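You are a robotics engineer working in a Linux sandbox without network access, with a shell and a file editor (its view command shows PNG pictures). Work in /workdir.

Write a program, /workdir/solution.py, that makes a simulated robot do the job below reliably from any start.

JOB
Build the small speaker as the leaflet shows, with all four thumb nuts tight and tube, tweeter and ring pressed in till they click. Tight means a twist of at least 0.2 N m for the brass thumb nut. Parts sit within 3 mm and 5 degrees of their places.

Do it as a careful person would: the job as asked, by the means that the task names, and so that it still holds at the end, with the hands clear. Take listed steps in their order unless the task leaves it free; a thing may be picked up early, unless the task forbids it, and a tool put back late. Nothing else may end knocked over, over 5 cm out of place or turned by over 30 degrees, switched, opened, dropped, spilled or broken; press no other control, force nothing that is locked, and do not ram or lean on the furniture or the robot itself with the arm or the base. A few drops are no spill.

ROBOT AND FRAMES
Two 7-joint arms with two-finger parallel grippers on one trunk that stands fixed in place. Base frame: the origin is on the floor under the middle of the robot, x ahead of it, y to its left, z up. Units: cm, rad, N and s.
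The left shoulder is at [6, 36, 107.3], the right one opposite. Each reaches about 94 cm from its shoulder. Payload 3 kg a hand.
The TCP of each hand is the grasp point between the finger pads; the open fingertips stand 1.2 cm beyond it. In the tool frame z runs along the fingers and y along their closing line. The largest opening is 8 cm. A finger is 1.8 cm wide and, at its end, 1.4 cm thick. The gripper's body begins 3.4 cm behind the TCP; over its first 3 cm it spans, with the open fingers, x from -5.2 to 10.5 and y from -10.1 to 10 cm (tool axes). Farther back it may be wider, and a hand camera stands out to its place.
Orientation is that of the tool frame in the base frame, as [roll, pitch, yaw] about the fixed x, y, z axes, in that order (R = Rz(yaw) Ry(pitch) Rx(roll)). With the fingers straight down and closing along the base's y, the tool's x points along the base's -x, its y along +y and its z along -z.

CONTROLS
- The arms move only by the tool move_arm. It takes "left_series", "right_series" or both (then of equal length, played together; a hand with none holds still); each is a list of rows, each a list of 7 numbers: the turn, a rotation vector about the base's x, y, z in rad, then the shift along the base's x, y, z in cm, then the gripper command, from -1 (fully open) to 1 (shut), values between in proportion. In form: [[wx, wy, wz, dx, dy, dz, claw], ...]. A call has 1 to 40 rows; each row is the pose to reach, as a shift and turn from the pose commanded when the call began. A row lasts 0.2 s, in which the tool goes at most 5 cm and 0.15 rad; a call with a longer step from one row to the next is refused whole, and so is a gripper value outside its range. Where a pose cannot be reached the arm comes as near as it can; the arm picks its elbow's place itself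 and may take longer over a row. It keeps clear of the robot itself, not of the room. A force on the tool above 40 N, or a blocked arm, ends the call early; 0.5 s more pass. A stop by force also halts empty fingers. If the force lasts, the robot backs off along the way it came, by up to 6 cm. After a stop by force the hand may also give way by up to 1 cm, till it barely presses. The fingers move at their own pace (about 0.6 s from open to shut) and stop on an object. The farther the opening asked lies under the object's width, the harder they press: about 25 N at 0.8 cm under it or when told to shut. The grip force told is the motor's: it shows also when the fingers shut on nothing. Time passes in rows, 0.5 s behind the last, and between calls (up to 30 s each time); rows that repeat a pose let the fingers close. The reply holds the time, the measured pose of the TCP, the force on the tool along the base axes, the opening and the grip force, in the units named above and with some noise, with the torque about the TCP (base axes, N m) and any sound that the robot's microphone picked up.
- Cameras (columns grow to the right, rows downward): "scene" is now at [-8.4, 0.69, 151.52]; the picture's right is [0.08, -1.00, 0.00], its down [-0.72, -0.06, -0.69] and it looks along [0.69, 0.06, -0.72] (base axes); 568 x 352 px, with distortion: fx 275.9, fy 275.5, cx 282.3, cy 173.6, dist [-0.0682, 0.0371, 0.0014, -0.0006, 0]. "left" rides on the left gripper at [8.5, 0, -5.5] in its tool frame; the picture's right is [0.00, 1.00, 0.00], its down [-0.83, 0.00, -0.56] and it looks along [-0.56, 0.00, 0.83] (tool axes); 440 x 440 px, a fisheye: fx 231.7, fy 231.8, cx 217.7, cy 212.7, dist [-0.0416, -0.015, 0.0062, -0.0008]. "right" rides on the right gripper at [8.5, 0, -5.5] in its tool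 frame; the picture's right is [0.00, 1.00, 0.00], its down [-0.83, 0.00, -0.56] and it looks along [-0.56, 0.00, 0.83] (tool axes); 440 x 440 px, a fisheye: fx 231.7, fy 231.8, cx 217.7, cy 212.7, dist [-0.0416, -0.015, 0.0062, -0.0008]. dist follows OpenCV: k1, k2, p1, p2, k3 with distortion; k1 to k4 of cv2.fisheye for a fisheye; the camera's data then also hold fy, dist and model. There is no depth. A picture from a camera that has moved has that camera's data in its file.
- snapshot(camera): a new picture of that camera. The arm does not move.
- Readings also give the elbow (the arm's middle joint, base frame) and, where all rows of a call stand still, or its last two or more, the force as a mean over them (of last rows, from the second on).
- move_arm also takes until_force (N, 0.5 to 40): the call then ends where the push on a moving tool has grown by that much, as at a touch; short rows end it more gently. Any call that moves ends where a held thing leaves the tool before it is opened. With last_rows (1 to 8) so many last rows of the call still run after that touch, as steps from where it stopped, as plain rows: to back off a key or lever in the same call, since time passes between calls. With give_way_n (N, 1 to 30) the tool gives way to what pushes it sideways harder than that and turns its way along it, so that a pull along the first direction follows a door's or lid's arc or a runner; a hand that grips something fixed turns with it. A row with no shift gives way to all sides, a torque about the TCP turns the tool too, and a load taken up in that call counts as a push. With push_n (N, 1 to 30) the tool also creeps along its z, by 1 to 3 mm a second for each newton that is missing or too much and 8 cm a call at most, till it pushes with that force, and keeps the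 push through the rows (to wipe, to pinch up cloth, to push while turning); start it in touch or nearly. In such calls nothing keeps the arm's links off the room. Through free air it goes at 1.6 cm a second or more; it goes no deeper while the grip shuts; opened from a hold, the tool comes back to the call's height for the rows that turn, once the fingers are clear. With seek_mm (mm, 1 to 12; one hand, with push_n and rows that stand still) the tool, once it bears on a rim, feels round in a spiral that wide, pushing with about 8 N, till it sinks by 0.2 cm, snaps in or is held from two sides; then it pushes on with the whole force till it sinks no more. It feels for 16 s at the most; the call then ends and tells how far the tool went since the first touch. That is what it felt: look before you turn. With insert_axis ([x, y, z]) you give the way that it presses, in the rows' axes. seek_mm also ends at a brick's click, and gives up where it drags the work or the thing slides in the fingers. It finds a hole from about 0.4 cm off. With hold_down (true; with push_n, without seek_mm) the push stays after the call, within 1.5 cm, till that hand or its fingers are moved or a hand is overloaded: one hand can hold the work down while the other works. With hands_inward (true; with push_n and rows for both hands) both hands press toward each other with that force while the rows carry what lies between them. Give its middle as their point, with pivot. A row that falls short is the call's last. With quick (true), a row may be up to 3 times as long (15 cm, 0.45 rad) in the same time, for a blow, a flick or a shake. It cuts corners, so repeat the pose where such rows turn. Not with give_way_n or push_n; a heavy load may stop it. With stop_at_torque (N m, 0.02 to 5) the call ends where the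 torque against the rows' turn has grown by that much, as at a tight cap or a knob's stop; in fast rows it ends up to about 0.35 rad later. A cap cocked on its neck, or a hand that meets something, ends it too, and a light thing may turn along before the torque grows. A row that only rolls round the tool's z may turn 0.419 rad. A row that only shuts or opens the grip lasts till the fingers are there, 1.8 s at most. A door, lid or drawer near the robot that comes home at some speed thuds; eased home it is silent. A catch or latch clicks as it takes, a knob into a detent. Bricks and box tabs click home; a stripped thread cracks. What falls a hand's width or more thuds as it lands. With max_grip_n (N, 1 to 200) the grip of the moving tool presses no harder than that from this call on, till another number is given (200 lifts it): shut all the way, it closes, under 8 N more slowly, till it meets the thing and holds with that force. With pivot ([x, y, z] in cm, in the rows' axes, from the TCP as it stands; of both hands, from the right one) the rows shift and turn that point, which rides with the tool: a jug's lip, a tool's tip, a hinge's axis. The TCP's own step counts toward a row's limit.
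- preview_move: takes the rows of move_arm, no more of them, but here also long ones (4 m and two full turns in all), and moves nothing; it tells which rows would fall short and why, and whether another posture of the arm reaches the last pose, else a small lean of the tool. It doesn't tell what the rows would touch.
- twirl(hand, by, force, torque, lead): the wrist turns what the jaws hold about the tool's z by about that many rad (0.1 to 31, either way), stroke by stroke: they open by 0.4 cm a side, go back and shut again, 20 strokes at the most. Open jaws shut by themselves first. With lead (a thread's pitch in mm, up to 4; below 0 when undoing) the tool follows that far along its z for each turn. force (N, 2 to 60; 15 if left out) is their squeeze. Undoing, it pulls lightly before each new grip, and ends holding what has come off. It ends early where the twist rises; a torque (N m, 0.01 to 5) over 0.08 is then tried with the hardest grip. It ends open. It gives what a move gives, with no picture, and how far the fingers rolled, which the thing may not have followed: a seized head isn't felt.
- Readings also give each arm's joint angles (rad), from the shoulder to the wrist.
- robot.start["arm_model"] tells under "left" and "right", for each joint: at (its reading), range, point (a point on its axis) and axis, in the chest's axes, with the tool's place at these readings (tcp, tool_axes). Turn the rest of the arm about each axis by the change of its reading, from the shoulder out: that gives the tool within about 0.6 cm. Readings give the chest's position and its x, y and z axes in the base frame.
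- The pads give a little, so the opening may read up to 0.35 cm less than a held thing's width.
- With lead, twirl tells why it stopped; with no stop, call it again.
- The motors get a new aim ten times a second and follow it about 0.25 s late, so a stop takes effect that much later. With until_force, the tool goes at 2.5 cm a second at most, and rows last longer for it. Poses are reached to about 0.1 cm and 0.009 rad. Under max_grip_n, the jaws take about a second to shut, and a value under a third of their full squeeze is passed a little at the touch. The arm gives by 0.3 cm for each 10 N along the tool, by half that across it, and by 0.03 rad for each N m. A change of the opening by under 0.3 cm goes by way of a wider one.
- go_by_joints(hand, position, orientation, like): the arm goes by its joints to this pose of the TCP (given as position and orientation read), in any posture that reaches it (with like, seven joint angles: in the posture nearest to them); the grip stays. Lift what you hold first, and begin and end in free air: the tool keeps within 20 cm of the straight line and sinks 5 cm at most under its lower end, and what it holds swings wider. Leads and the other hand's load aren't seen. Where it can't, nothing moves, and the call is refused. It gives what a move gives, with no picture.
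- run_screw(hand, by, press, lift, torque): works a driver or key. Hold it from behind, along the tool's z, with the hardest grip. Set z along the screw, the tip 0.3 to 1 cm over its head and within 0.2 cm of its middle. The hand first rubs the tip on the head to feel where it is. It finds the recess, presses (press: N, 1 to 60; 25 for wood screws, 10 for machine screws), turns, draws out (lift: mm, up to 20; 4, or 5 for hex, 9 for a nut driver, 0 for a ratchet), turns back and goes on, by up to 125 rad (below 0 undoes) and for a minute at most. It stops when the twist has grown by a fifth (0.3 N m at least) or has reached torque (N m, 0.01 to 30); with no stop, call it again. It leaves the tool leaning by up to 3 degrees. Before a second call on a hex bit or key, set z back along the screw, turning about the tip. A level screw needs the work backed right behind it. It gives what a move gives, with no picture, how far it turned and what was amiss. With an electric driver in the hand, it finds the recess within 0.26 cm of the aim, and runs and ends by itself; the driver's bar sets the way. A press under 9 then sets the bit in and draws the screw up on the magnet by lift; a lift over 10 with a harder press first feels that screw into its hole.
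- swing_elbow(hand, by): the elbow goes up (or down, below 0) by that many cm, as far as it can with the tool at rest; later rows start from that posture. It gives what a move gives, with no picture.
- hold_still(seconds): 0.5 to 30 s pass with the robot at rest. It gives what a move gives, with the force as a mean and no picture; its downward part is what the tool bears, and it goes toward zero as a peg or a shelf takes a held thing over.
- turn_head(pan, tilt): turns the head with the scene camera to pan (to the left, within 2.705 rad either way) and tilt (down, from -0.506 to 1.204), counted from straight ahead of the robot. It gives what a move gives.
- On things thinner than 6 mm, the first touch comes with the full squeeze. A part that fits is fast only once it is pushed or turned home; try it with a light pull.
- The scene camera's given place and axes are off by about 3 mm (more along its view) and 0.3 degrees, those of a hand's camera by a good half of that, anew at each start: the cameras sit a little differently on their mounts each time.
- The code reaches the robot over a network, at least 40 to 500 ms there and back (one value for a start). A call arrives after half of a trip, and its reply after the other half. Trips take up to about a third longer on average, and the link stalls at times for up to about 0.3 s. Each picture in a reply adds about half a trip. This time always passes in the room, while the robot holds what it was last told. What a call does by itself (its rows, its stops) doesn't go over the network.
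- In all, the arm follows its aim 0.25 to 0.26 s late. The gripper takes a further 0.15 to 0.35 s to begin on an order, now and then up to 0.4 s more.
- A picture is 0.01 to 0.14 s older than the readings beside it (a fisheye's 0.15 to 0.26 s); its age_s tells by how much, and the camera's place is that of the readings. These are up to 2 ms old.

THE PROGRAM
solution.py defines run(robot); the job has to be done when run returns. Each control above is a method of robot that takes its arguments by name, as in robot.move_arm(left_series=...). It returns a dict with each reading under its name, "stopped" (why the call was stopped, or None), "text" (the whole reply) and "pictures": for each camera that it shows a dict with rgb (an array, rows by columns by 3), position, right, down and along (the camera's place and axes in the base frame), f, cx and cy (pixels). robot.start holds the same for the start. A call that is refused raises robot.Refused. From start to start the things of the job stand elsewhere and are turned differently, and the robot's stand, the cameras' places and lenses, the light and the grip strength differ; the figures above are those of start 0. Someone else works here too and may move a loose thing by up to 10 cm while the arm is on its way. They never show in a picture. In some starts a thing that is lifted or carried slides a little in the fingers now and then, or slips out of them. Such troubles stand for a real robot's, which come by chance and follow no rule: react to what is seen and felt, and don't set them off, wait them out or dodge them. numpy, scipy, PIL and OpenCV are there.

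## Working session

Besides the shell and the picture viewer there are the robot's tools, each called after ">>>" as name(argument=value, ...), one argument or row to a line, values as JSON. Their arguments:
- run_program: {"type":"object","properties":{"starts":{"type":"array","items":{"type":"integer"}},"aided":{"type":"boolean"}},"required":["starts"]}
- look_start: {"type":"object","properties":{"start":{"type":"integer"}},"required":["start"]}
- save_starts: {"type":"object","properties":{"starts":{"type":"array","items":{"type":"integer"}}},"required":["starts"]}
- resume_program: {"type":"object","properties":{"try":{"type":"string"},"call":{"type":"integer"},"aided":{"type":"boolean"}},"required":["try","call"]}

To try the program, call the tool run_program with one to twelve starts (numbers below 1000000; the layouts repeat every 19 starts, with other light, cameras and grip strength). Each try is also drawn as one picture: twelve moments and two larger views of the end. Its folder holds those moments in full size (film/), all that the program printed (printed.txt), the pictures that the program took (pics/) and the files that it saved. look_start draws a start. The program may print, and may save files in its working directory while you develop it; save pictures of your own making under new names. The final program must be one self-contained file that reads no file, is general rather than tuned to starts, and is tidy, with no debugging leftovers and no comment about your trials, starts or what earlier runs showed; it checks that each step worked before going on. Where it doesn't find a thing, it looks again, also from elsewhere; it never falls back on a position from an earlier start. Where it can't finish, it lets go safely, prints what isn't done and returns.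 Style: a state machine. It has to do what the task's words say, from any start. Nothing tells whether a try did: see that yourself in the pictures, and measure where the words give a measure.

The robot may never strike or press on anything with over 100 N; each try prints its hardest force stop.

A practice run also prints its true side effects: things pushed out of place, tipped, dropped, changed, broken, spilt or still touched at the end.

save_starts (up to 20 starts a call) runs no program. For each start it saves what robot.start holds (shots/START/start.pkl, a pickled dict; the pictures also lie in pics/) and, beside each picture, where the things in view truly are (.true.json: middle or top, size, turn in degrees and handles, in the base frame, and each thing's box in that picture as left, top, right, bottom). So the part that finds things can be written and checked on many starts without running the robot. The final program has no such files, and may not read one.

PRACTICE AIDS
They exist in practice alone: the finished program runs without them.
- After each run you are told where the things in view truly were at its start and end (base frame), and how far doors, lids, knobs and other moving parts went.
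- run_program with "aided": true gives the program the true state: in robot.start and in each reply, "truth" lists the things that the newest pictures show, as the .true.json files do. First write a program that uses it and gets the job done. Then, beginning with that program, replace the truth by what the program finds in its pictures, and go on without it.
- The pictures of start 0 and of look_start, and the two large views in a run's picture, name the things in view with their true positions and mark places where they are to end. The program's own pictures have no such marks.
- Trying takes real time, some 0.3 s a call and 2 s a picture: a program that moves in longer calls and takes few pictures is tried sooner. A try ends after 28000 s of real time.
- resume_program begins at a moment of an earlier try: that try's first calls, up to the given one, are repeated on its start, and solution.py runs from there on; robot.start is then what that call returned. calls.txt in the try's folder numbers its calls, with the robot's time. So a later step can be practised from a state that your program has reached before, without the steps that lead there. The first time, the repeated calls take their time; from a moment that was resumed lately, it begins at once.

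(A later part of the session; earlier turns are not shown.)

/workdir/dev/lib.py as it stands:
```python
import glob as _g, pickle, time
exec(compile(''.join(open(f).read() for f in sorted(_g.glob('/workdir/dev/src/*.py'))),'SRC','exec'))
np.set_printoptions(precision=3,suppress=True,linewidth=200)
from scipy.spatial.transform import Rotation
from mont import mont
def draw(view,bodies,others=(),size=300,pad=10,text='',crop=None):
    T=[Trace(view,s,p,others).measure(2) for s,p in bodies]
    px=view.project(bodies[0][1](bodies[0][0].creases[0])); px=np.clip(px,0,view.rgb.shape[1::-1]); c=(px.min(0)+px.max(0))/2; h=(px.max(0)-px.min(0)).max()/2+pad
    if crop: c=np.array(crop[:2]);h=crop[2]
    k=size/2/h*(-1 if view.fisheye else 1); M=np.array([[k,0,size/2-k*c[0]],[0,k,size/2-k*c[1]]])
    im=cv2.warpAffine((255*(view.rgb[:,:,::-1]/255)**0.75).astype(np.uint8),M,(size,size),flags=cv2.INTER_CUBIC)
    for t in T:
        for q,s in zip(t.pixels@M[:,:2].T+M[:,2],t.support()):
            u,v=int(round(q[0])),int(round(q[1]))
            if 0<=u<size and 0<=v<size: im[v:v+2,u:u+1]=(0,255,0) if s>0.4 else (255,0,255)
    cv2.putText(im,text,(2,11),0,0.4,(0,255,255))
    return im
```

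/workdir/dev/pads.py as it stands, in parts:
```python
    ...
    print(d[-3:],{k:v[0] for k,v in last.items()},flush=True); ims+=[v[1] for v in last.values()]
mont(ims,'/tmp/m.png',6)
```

View /tmp/m2.png

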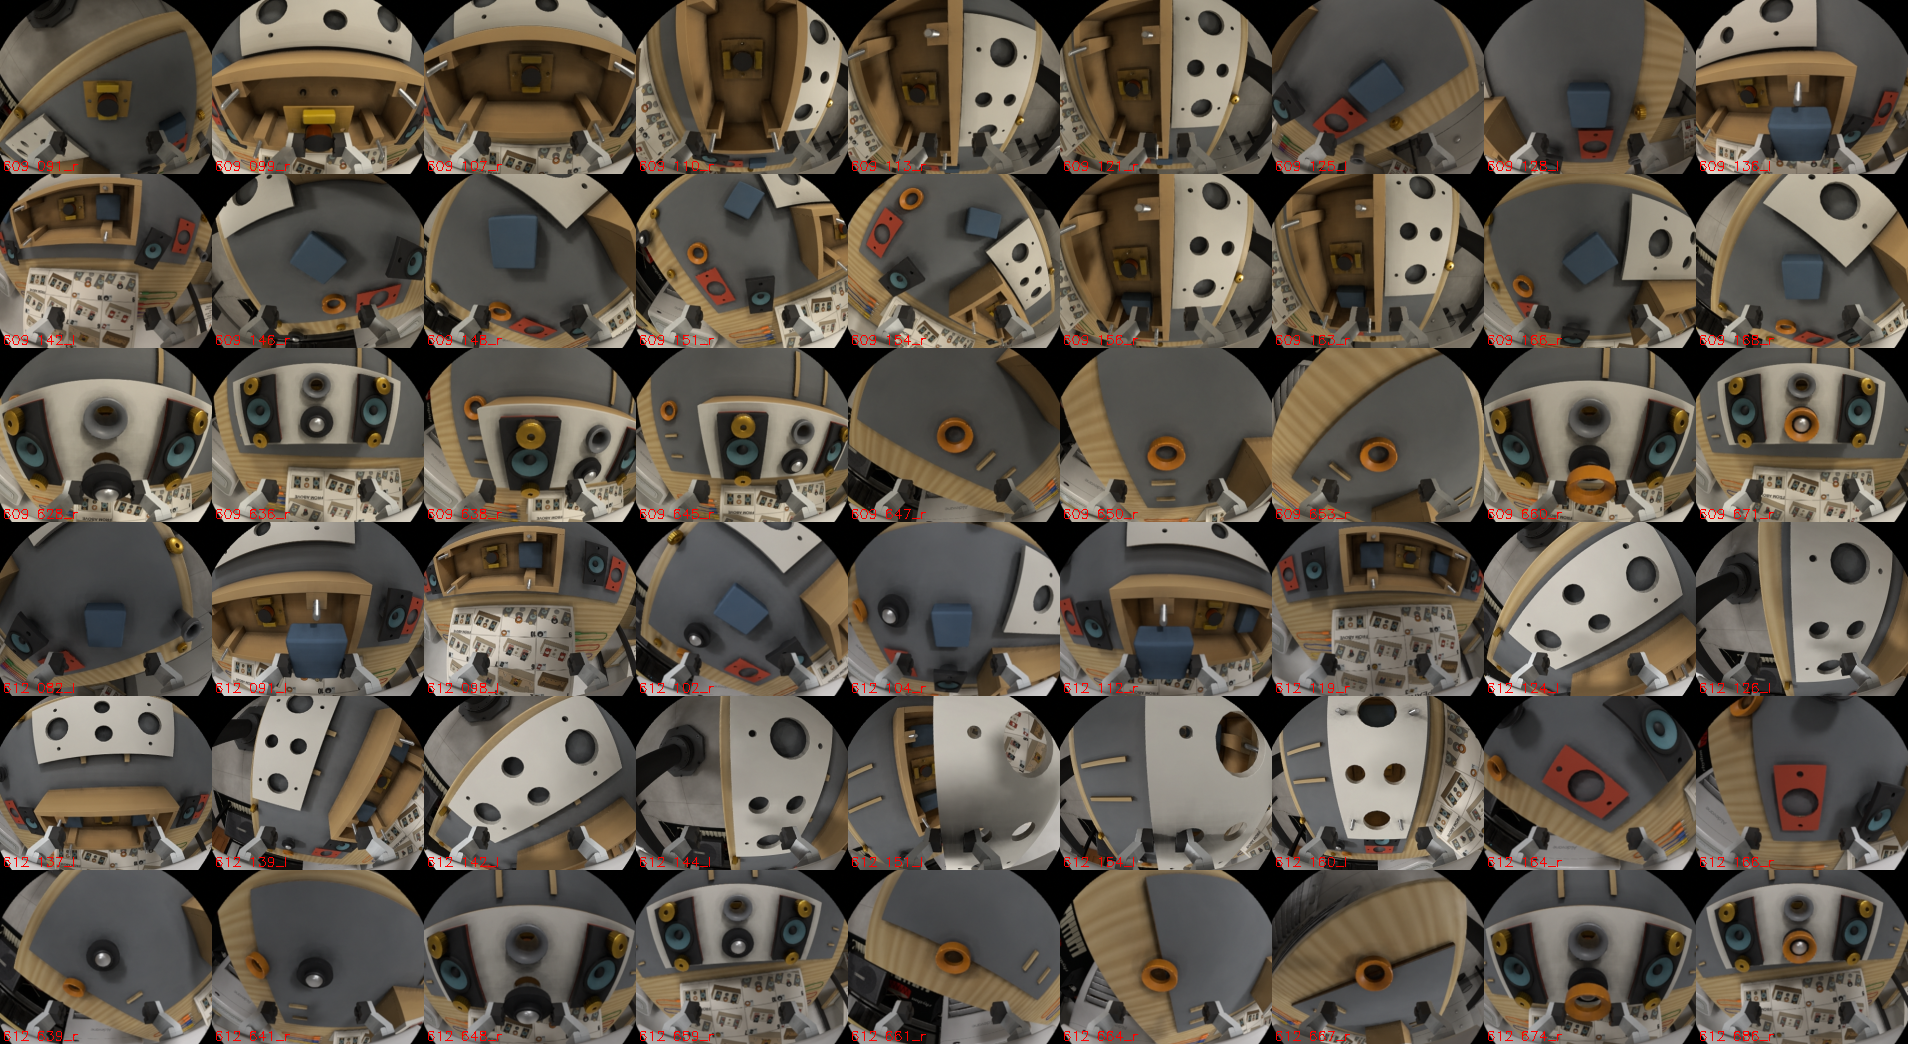

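>>> run_program(
  starts=[620,621,622,623,624,625,626],
)

```text
start 620: the program ran to its end; ended at 1269 s after 567 calls; force stops 0; side effects: none; picture: runs/048_start620/film.png
truly, at the start (base frame, cm): open speaker cabinet middle [81.5, 2.3, 79.3], turned -90.0 degrees; crossover board middle [69.0, 37.5, 74.7], turned -70.0 degrees; speaker baffle middle [64.0, 2.3, 74.9], turned -90.0 degrees; damping pad middle [69.2, 22.6, 75.0], turned 67.0 degrees; fibre gasket middle [82.5, 34.8, 74.6], turned -90.0 degrees; small woofer middle [83.0, 23.8, 76.0], turned -87.0 degrees; damping pad middle [75.6, -16.4, 75.0], turned -89.0 degrees; fibre gasket middle [82.5, -30.2, 74.6], turned -90.0 degrees; small woofer middle [86.3, -20.7, 76.0], turned -2.0 degrees; brass thumb nut middle [60.3, 36.5, 74.5], turned -66.0 degrees; brass thumb nut middle [57.4, 44.2, 73.7], turned 50.0 degrees; brass thumb nut middle [62.3, -22.3, 74.5], turned 77.0 degrees; brass thumb nut middle [55.8, -26.5, 74.1], turned -55.0 degrees; dome tweeter middle [63.2, -39.0, 74.8], turned 132.0 degrees; waveguide ring middle [70.5, -40.9, 73.6], turned -86.0 degrees; bass tube middle [78.0, 44.7, 75.2], turned -164.0 degrees
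truly, at the end (base frame, cm): open speaker cabinet middle [76.1, -5.8, 79.3], turned -91.0 degrees; crossover board middle [76.1, -5.9, 76.3], turned -91.0 degrees; speaker baffle middle [76.1, -5.9, 82.2], turned -91.0 degrees; fibre gasket middle [76.3, 2.6, 82.8], turned -91.0 degrees; small woofer middle [76.3, 2.6, 81.8], turned -91.0 degrees; fibre gasket middle [75.9, -14.4, 82.8], turned -91.0 degrees; small woofer middle [76.0, -14.4, 81.8], turned -91.0 degrees; brass thumb nut middle [72.2, 2.8, 84.6], turned -20.0 degrees; brass thumb nut middle [80.4, 2.6, 84.6], turned 20.0 degrees; brass thumb nut middle [80.0, -14.4, 84.6], turned -119.0 degrees; brass thumb nut middle [71.8, -14.2, 84.6], turned 132.0 degrees; dome tweeter middle [78.5, -6.0, 83.0], turned 133.0 degrees; waveguide ring middle [78.5, -6.0, 84.3], turned -166.0 degrees; bass tube middle [73.2, -5.9, 81.4], turned -165.0 degrees
left front nut: the nut slipped out of the fingers
ring: the ring slipped out of the fingers
The speaker is built.

start 621: the program ran to its end; ended at 1421 s after 617 calls; force stops 0; side effects: none; picture: runs/048_start621/film.png
truly, at the start (base frame, cm): open speaker cabinet middle [76.5, 2.3, 79.3], turned -90.0 degrees; crossover board middle [60.3, 31.5, 74.7], turned -75.0 degrees; speaker baffle middle [59.0, 2.3, 74.9], turned -90.0 degrees; damping pad middle [62.8, 22.8, 75.0], turned 143.0 degrees; fibre gasket middle [77.5, 34.8, 74.6], turned -90.0 degrees; small woofer middle [81.1, 24.1, 76.0], turned 99.0 degrees; damping pad middle [53.9, -38.7, 74.7], turned 32.0 degrees; fibre gasket middle [77.5, -30.2, 74.6], turned -90.0 degrees; small woofer middle [78.0, -19.2, 76.0], turned -93.0 degrees; brass thumb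 nut middle [71.5, 28.0, 74.5], turned 2.0 degrees; brass thumb nut middle [62.1, 41.3, 74.0], turned 8.0 degrees; brass thumb nut middle [83.8, -38.8, 73.7], turned 0.0 degrees; brass thumb nut middle [88.9, -26.7, 74.2], turned 97.0 degrees; dome tweeter middle [65.5, -37.8, 75.1], turned -68.0 degrees; waveguide ring middle [65.5, -24.2, 74.4], turned -35.0 degrees; bass tube middle [54.2, 43.9, 75.2], turned 162.0 degrees
truly, at the end (base frame, cm): open speaker cabinet middle [71.6, 2.3, 79.3], turned -86.0 degrees; crossover board middle [71.6, 2.3, 76.3], turned -86.0 degrees; speaker baffle middle [71.7, 2.4, 82.2], turned -86.0 degrees; fibre gasket middle [71.0, 10.8, 82.8], turned -86.0 degrees; small woofer middle [71.1, 10.7, 81.8], turned 94.0 degrees; fibre gasket middle [72.3, -6.1, 82.8], turned -86.0 degrees; small woofer middle [72.3, -6.1, 81.8], turned -86.0 degrees; brass thumb nut middle [75.1, 11.0, 84.6], turned -158.0 degrees; brass thumb nut middle [66.9, 10.5, 84.6], turned 12.0 degrees; brass thumb nut middle [68.1, -6.5, 84.6], turned 88.0 degrees; brass thumb nut middle [76.3, -5.9, 84.6], turned 107.0 degrees; dome tweeter middle [74.1, 2.5, 83.0], turned 72.0 degrees; waveguide ring middle [74.1, 2.5, 84.3], turned -63.0 degrees; bass tube middle [68.8, 2.2, 81.4], turned 145.0 degrees
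left woofer: the woofer slipped out of the fingers
right rear nut: the nut slipped out of the fingers
left front nut: the nut slipped out of the fingers
left rear nut: the nut slipped out of the fingers
left rear nut: the nut slipped out of the fingers
The speaker is built.

start 622: the program ran to its end; ended at 1418 s after 562 calls; force stops 0; side effects: none; picture: runs/048_start622/film.png
truly, at the start (base frame, cm): open speaker cabinet middle [71.5, 2.3, 79.3], turned -90.0 degrees; crossover board middle [72.2, 44.9, 73.9], turned -55.0 degrees; speaker baffle middle [54.0, 2.3, 74.9], turned -90.0 degrees; damping pad middle [62.3, 25.5, 75.0], turned -47.0 degrees; fibre gasket middle [72.5, 34.8, 74.6], turned -90.0 degrees; small woofer middle [73.0, 23.8, 76.0], turned -87.0 degrees; damping pad middle [58.1, -40.6, 74.2], turned 10.0 degrees; fibre gasket middle [72.5, -30.2, 74.6], turned -90.0 degrees; small woofer middle [75.0, -19.0, 76.0], turned -65.0 degrees; brass thumb nut middle [45.6, 25.9, 74.1], turned 141.0 degrees; brass thumb nut middle [61.2, 39.5, 74.5], turned -41.0 degrees; brass thumb nut middle [56.6, -16.1, 74.5], turned 110.0 degrees; brass thumb nut middle [51.5, -37.9, 73.7], turned 34.0 degrees; dome tweeter middle [73.7, -38.3, 74.8], turned 151.0 degrees; waveguide ring middle [63.2, -28.7, 74.4], turned 3.0 degrees; bass tube middle [54.4, 44.8, 74.6], turned -9.0 degrees
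truly, at the end (base frame, cm): open speaker cabinet middle [66.6, 6.2, 79.3], turned -91.0 degrees; crossover board middle [66.5, 6.2, 76.3], turned -91.0 degrees; speaker baffle middle [66.6, 6.2, 82.2], turned -91.0 degrees; fibre gasket middle [66.8, 14.7, 82.8], turned -91.0 degrees; small woofer middle [66.9, 14.7, 81.8], turned -91.0 degrees; fibre gasket middle [66.4, -2.3, 82.8], turned -91.0 degrees; small woofer middle [66.4, -2.3, 81.8], turned -92.0 degrees; brass thumb nut middle [70.9, 14.5, 84.6], turned -156.0 degrees; brass thumb nut middle [62.7, 14.8, 84.6], turned -22.0 degrees; brass thumb nut middle [70.4, -2.4, 84.6], turned -76.0 degrees; brass thumb nut middle [62.2, -2.2, 84.6], turned 118.0 degrees; dome tweeter middle [69.0, 6.2, 83.0], turned -76.0 degrees; waveguide ring middle [69.0, 6.2, 84.3], turned -4.0 degrees; bass tube middle [63.7, 6.3, 81.4], turned 80.0 degrees
left pad: the pad is not where it was
tube: the tube slipped out of the fingers
tweeter: the tweeter slipped out of the fingers
The speaker is built.

start 623: the program ran to its end; ended at 1206 s after 589 calls; force stops 0; side effects: none; picture: runs/048_start623/film.png
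truly, at the start (base frame, cm): open speaker cabinet middle [81.5, 7.3, 79.3], turned -90.0 degrees; crossover board middle [59.6, 46.0, 74.6], turned 15.0 degrees; speaker baffle middle [64.0, 7.3, 74.9], turned -90.0 degrees; damping pad middle [72.9, 49.0, 74.2], turned 178.0 degrees; fibre gasket middle [82.5, 39.8, 74.6], turned -90.0 degrees; small woofer middle [83.0, 28.8, 76.0], turned -87.0 degrees; damping pad middle [70.0, -14.2, 75.0], turned -86.0 degrees; fibre gasket middle [82.5, -25.2, 74.6], turned -90.0 degrees; small woofer middle [83.0, -14.2, 76.0], turned -93.0 degrees; brass thumb nut middle [73.4, 39.1, 74.5], turned -162.0 degrees; brass thumb nut middle [65.6, 31.1, 74.5], turned 84.0 degrees; brass thumb nut middle [55.7, -18.3, 74.1], turned -38.0 degrees; brass thumb nut middle [67.1, -20.6, 74.5], turned -121.0 degrees; dome tweeter middle [65.5, -35.5, 74.8], turned 48.0 degrees; waveguide ring middle [70.2, -26.8, 74.4], turned 155.0 degrees; bass tube middle [70.7, 30.1, 76.0], turned 63.0 degrees
truly, at the end (base frame, cm): open speaker cabinet middle [77.0, -6.6, 79.3], turned -87.0 degrees; crossover board middle [77.0, -6.6, 76.3], turned 92.0 degrees; speaker baffle middle [77.0, -6.5, 82.2], turned -87.0 degrees; fibre gasket middle [76.5, 2.0, 82.8], turned -87.0 degrees; small woofer middle [76.6, 2.0, 81.8], turned -87.0 degrees; fibre gasket middle [77.3, -15.0, 82.8], turned -87.0 degrees; small woofer middle [77.3, -15.1, 81.8], turned -88.0 degrees; brass thumb nut middle [72.5, 1.7, 84.6], turned -113.0 degrees; brass thumb nut middle [80.7, 2.1, 84.6], turned 112.0 degrees; brass thumb nut middle [81.5, -14.9, 84.6], turned 171.0 degrees; brass thumb nut middle [73.3, -15.3, 84.6], turned 98.0 degrees; dome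 tweeter middle [79.4, -6.4, 83.0], turned 59.0 degrees; waveguide ring middle [79.4, -6.4, 84.3], turned 123.0 degrees; bass tube middle [74.1, -6.6, 81.4], turned 69.0 degrees
The speaker is built.

start 624: the program ran to its end; ended at 1127 s after 492 calls; force stops 0; side effects: none; picture: runs/048_start624/film.png
truly, at the start (base frame, cm): open speaker cabinet middle [76.2, 5.5, 79.3], turned -91.0 degrees; crossover board middle [66.3, 41.5, 74.7], turned 156.0 degrees; speaker baffle middle [58.7, 5.7, 74.9], turned -91.0 degrees; damping pad middle [64.9, 27.1, 75.0], turned -95.0 degrees; fibre gasket middle [77.5, 38.0, 74.6], turned -91.0 degrees; small woofer middle [77.9, 27.0, 76.0], turned -88.0 degrees; damping pad middle [64.5, -15.9, 75.0], turned -87.0 degrees; fibre gasket middle [76.9, -27.0, 74.6], turned -91.0 degrees; small woofer middle [77.5, -16.0, 76.0], turned -94.0 degrees; brass thumb nut middle [87.0, 24.2, 74.5], turned 115.0 degrees; brass thumb nut middle [55.2, 33.9, 74.5], turned 39.0 degrees; brass thumb nut middle [59.4, -29.9, 74.5], turned 77.0 degrees; brass thumb nut middle [54.5, -26.2, 74.5], turned 146.0 degrees; dome tweeter middle [64.7, -24.8, 75.6], turned -179.0 degrees; waveguide ring middle [52.5, -33.1, 74.2], turned -111.0 degrees; bass tube middle [58.6, 41.6, 76.0], turned 135.0 degrees
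truly, at the end (base frame, cm): open speaker cabinet middle [71.2, 4.8, 79.3], turned -91.0 degrees; speaker baffle middle [71.2, 4.9, 82.2], turned -91.0 degrees; fibre gasket middle [71.4, 13.4, 82.8], turned -91.0 degrees; small woofer middle [71.4, 13.4, 81.8], turned -92.0 degrees; fibre gasket middle [71.0, -3.6, 82.8], turned -91.0 degrees; small woofer middle [70.9, -3.6, 81.8], turned -92.0 degrees; brass thumb nut middle [75.5, 13.2, 84.6], turned -155.0 degrees; brass thumb nut middle [67.3, 13.4, 84.6], turned 48.0 degrees; brass thumb nut middle [66.9, -3.6, 84.6], turned -102.0 degrees; brass thumb nut middle [75.1, -3.8, 84.6], turned 145.0 degrees; dome tweeter middle [73.6, 4.9, 83.0], turned -176.0 degrees; waveguide ring middle [73.6, 4.9, 84.3], turned -40.0 degrees; bass tube middle [68.3, 5.0, 81.4], turned 129.0 degrees
The speaker is built.

start 625: the program ran to its end; ended at 1068 s after 503 calls; force stops 0; side effects: none; picture: runs/048_start625/film.png
truly, at the start (base frame, cm): open speaker cabinet middle [76.5, -12.7, 79.3], turned -90.0 degrees; crossover board middle [81.6, 28.6, 74.4], turned 144.0 degrees; speaker baffle middle [59.0, -12.7, 74.9], turned -90.0 degrees; damping pad middle [61.6, 30.2, 74.2], turned 8.0 degrees; fibre gasket middle [77.5, 19.8, 74.6], turned -90.0 degrees; small woofer middle [78.0, 8.8, 76.0], turned -87.0 degrees; damping pad middle [66.7, -37.7, 75.0], turned -116.0 degrees; fibre gasket middle [77.5, -45.2, 74.6], turned -90.0 degrees; small woofer middle [81.2, -38.0, 76.0], turned 92.0 degrees; brass thumb nut middle [57.3, 17.7, 74.5], turned 102.0 degrees; brass thumb nut middle [52.8, 10.5, 74.5], turned -37.0 degrees; brass thumb nut middle [61.2, -55.0,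 73.7], turned -4.0 degrees; brass thumb nut middle [70.8, -53.9, 73.7], turned 55.0 degrees; dome tweeter middle [55.0, -32.5, 75.6], turned -168.0 degrees; waveguide ring middle [57.6, -44.3, 74.4], turned 35.0 degrees; bass tube middle [73.5, 29.9, 75.2], turned -107.0 degrees
truly, at the end (base frame, cm): open speaker cabinet middle [71.5, -12.1, 79.3], turned -92.0 degrees; speaker baffle middle [71.5, -12.1, 82.2], turned -92.0 degrees; fibre gasket middle [71.7, -3.7, 82.8], turned -92.0 degrees; small woofer middle [71.7, -3.7, 81.8], turned -92.0 degrees; fibre gasket middle [71.2, -20.6, 82.8], turned -92.0 degrees; small woofer middle [71.3, -20.6, 81.8], turned 89.0 degrees; brass thumb nut middle [67.6, -3.5, 84.6], turned 163.0 degrees; brass thumb nut middle [75.8, -3.7, 84.6], turned 106.0 degrees; brass thumb nut middle [67.2, -20.5, 84.6], turned 102.0 degrees; brass thumb nut middle [75.4, -20.7, 84.6], turned -52.0 degrees; dome tweeter middle [73.9, -12.2, 83.0], turned -164.0 degrees; waveguide ring middle [73.9, -12.2, 84.3], turned 48.0 degrees; bass tube middle [68.6, -12.1, 81.4], turned -111.0 degrees
The speaker is built.

start 626: the program ran to its end; ended at 1104 s after 461 calls; force stops 0; side effects: none; picture: runs/048_start626/film.png
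truly, at the start (base frame, cm): open speaker cabinet middle [76.5, -2.7, 79.3], turned -90.0 degrees; crossover board middle [66.7, 28.3, 74.7], turned -141.0 degrees; speaker baffle middle [59.0, -2.7, 74.9], turned -90.0 degrees; damping pad middle [62.7, 17.7, 75.0], turned -6.0 degrees; fibre gasket middle [77.5, 29.8, 74.6], turned -90.0 degrees; small woofer middle [76.1, 18.4, 76.0], turned 97.0 degrees; damping pad middle [64.2, -43.4, 74.7], turned 68.0 degrees; fibre gasket middle [77.5, -35.2, 74.6], turned -90.0 degrees; small woofer middle [82.9, -26.1, 76.0], turned -113.0 degrees; brass thumb nut middle [53.3, 18.6, 74.5], turned 153.0 degrees; brass thumb nut middle [56.0, 23.0, 74.5], turned 180.0 degrees; brass thumb nut middle [53.2, -24.2, 74.5], turned -157.0 degrees; brass thumb nut middle [52.7, -44.6, 73.7], turned -152.0 degrees; dome tweeter middle [60.5, -31.1, 75.6], turned -89.0 degrees; waveguide ring middle [60.1, -23.3, 74.4], turned -107.0 degrees; bass tube middle [55.4, 33.6, 76.0], turned -65.0 degrees
truly, at the end (base frame, cm): open speaker cabinet middle [71.4, -7.0, 79.3], turned -89.0 degrees; crossover board middle [71.4, -7.0, 76.3], turned -88.0 degrees; speaker baffle middle [71.3, -7.0, 82.2], turned -89.0 degrees; fibre gasket middle [71.2, 1.5, 82.8], turned -89.0 degrees; small woofer middle [71.1, 1.4, 81.8], turned 91.0 degrees; fibre gasket middle [71.5, -15.6, 82.8], turned -89.0 degrees; small woofer middle [71.4, -15.6, 81.8], turned -89.0 degrees; brass thumb nut middle [75.3, 1.6, 84.6], turned -165.0 degrees; brass thumb nut middle [67.1, 1.4, 84.6], turned -176.0 degrees; brass thumb nut middle [75.6, -15.4, 84.6], turned 11.0 degrees; brass thumb nut middle [67.4, -15.6, 84.6], turned 111.0 degrees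; dome tweeter middle [73.7, -7.0, 83.0], turned -100.0 degrees; waveguide ring middle [73.7, -7.0, 84.3], turned -163.0 degrees; bass tube middle [68.4, -7.1, 81.4], turned -60.0 degrees
The speaker is built.
```

```bash
cd /workdir/dev; cmp ../solution.py solution_047.py && echo unchanged; OMP_NUM_THREADS=1 timeout 200 python pads.py 048
```

```text
unchanged
620 {1: '0.16 cm/0.7 deg', -1: '0.16 cm/0.1 deg'}
621 {1: '0.07 cm/0.2 deg', -1: '0.06 cm/1.2 deg'}
622 {1: '0.07 cm/0.3 deg', -1: '0.08 cm/0.4 deg'}
623 {1: '0.12 cm/0.4 deg', -1: '0.02 cm/0.5 deg'}
624 {1: '0.06 cm/0.2 deg', -1: '0.08 cm/0.4 deg'}
625 {1: '0.15 cm/0.3 deg', -1: '0.07 cm/0.1 deg'}
626 {1: '0.10 cm/1.2 deg', -1: '0.09 cm/0.2 deg'}
```

```bash
cd /workdir; for d in runs/04[78]_*; do echo "${d: -3} slips $(grep -c slipped $d/printed.txt) other: $(grep -v -e slipped -e 'is built' $d/printed.txt | tr '\n' ';')"; done; cat runs/04[78]_*/printed.txt | grep -c slipped; grep -nE "open\(|pickle|truth|imwrite|imread" solution.py; ls runs/048_start620/film; python - <<'E'
import cv2,glob,numpy as np
ims=[]
for d in sorted(glob.glob('/workdir/runs/04[78]_*')):
    im=cv2.imread(d+'/film.png')[400:598,960:1280]; im=cv2.resize(im,(384,238)); cv2.putText(im,d[-3:],(2,232),0,0.6,(0,0,255),2); ims.append(im)
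ims.append(0*ims[0])
top=np.vstack([np.hstack(ims[k:k+5]) for k in range(0,20,5)]); p=cv2.imread('/tmp/m.png')
cv2.imwrite('/tmp/m2.png',np.vstack([top,cv2.copyMakeBorder(p,0,0,0,top.shape[1]-p.shape[1],0)]))
E
```

```text
608 slips 0 other: tube: the tube is not where it was;
609 slips 1 other: right pad: the pad is not where it was;
610 slips 0 other: 
611 slips 0 other: left front nut: the nut did not catch its thread;
612 slips 3 other: 
613 slips 0 other: left woofer: the woofer is not where it was;
614 slips 0 other: 
615 slips 3 other: left gasket: the fingers did not shut on the gasket as planned;right front nut: the fingers did not shut on the nut as planned;right front nut: the nut is not where it was;
616 slips 1 other: 
617 slips 2 other: 
618 slips 0 other: 
619 slips 0 other: right pad: the pad is not where it was;
620 slips 2 other: 
621 slips 5 other: 
622 slips 2 other: left pad: the pad is not where it was;
623 slips 0 other: 
624 slips 0 other: 
625 slips 0 other: 
626 slips 0 other: 
19
00_0s.png
01_44s.png
02_96s.png
03_150s.png
04_215s.png
05_305s.png
06_420s.png
07_579s.png
08_803s.png
09_943s.png
10_1103s.png
11_1269s.png
```

View /tmp/m2.png

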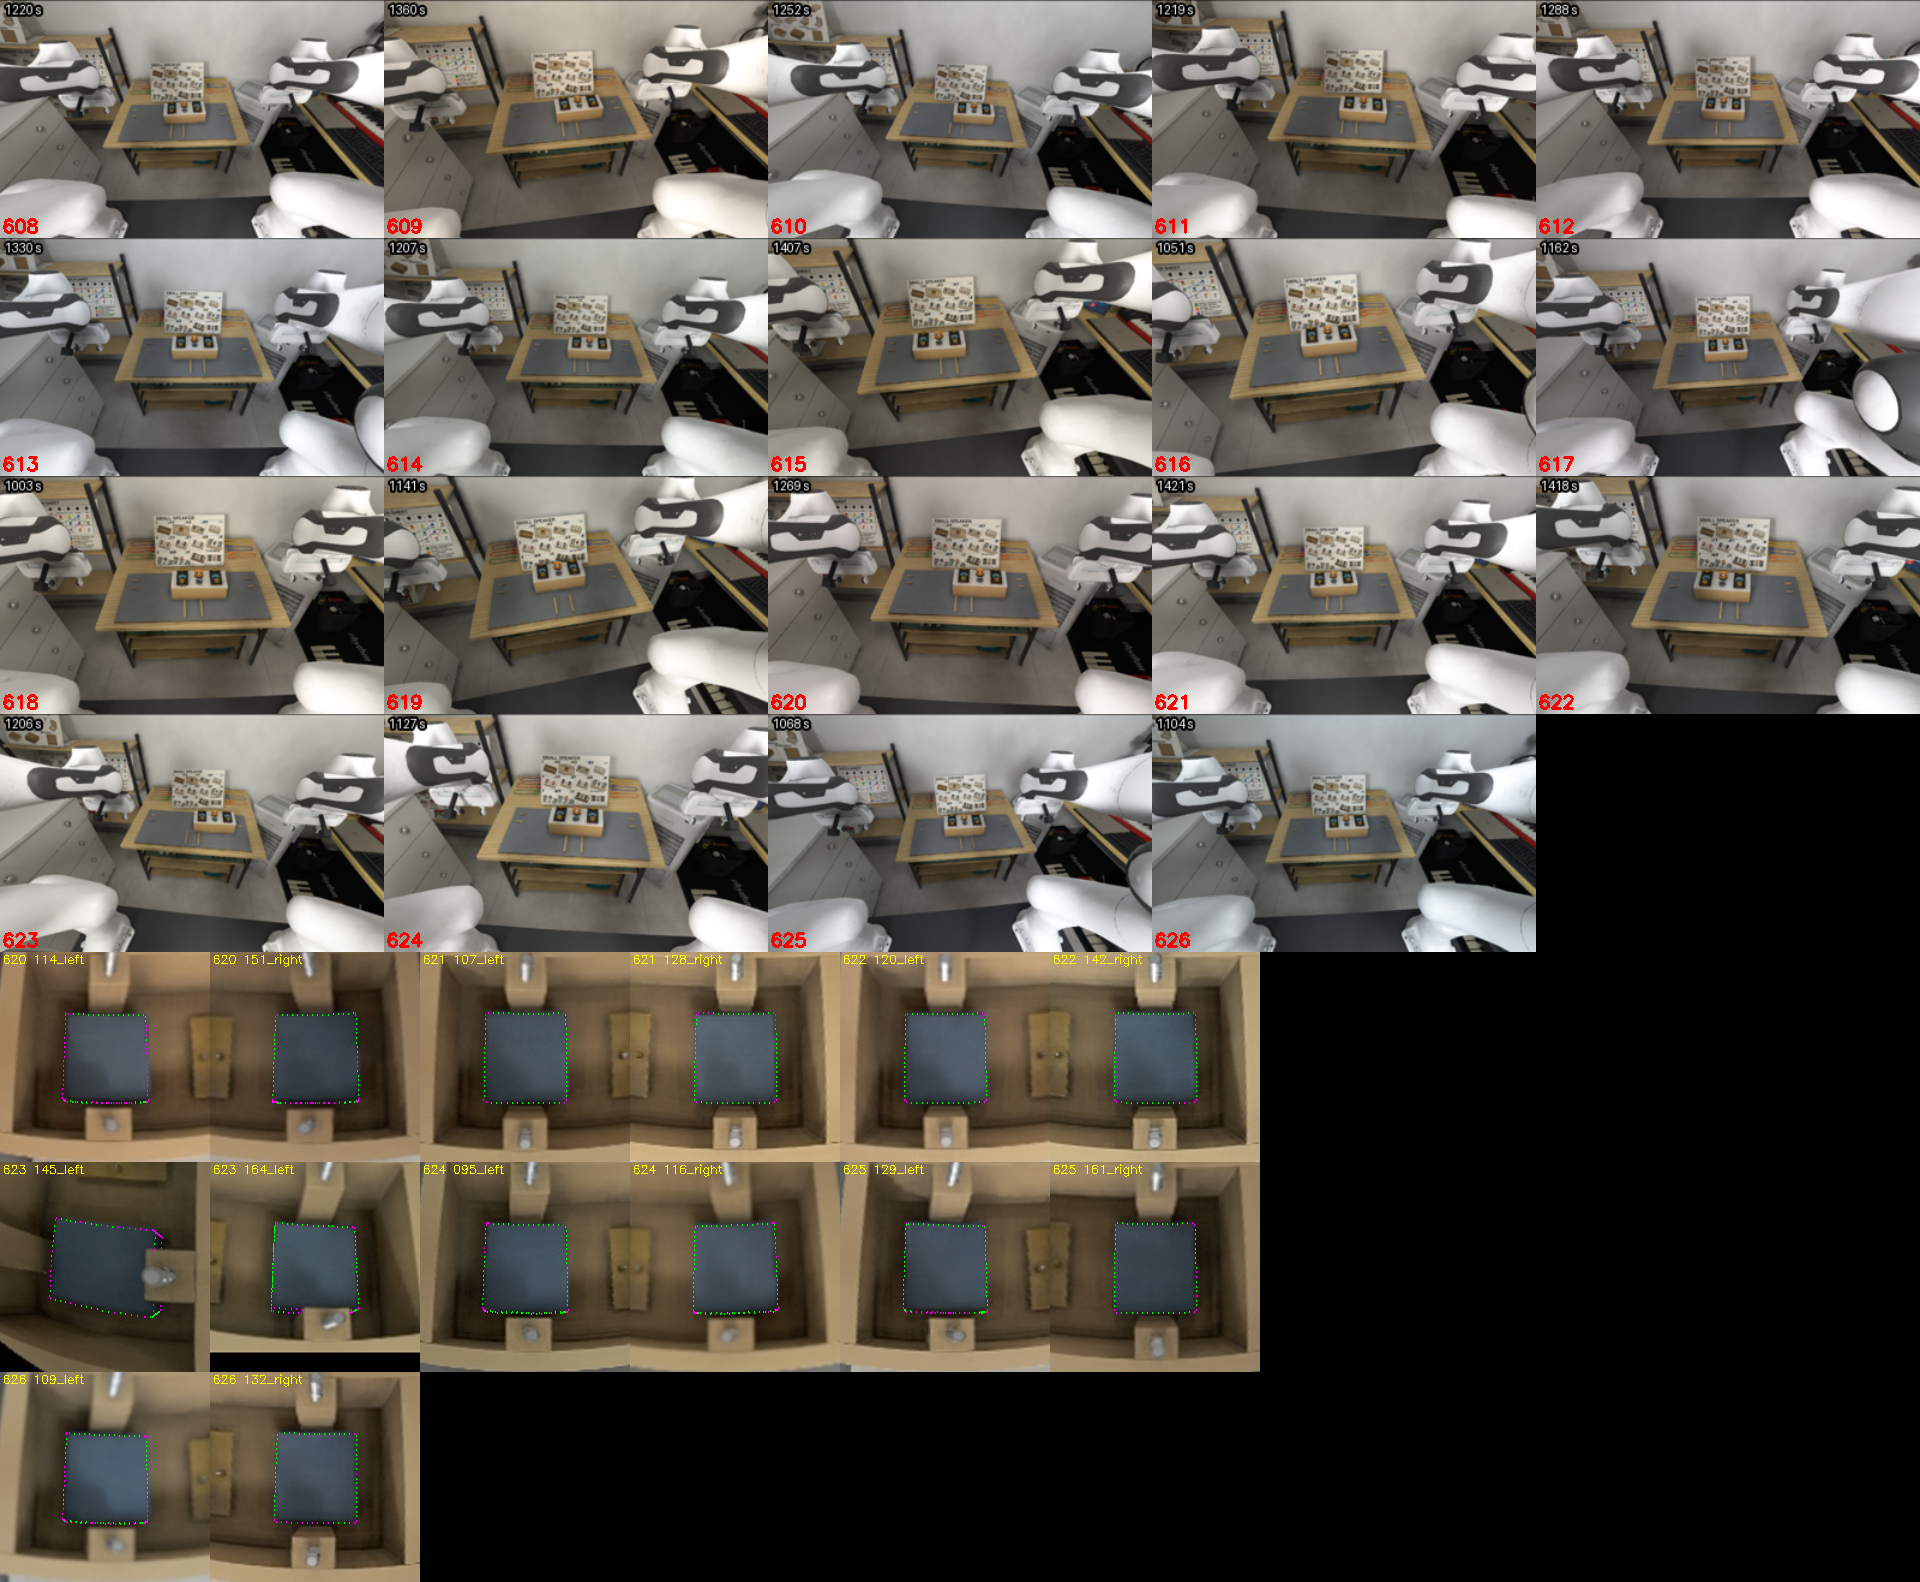

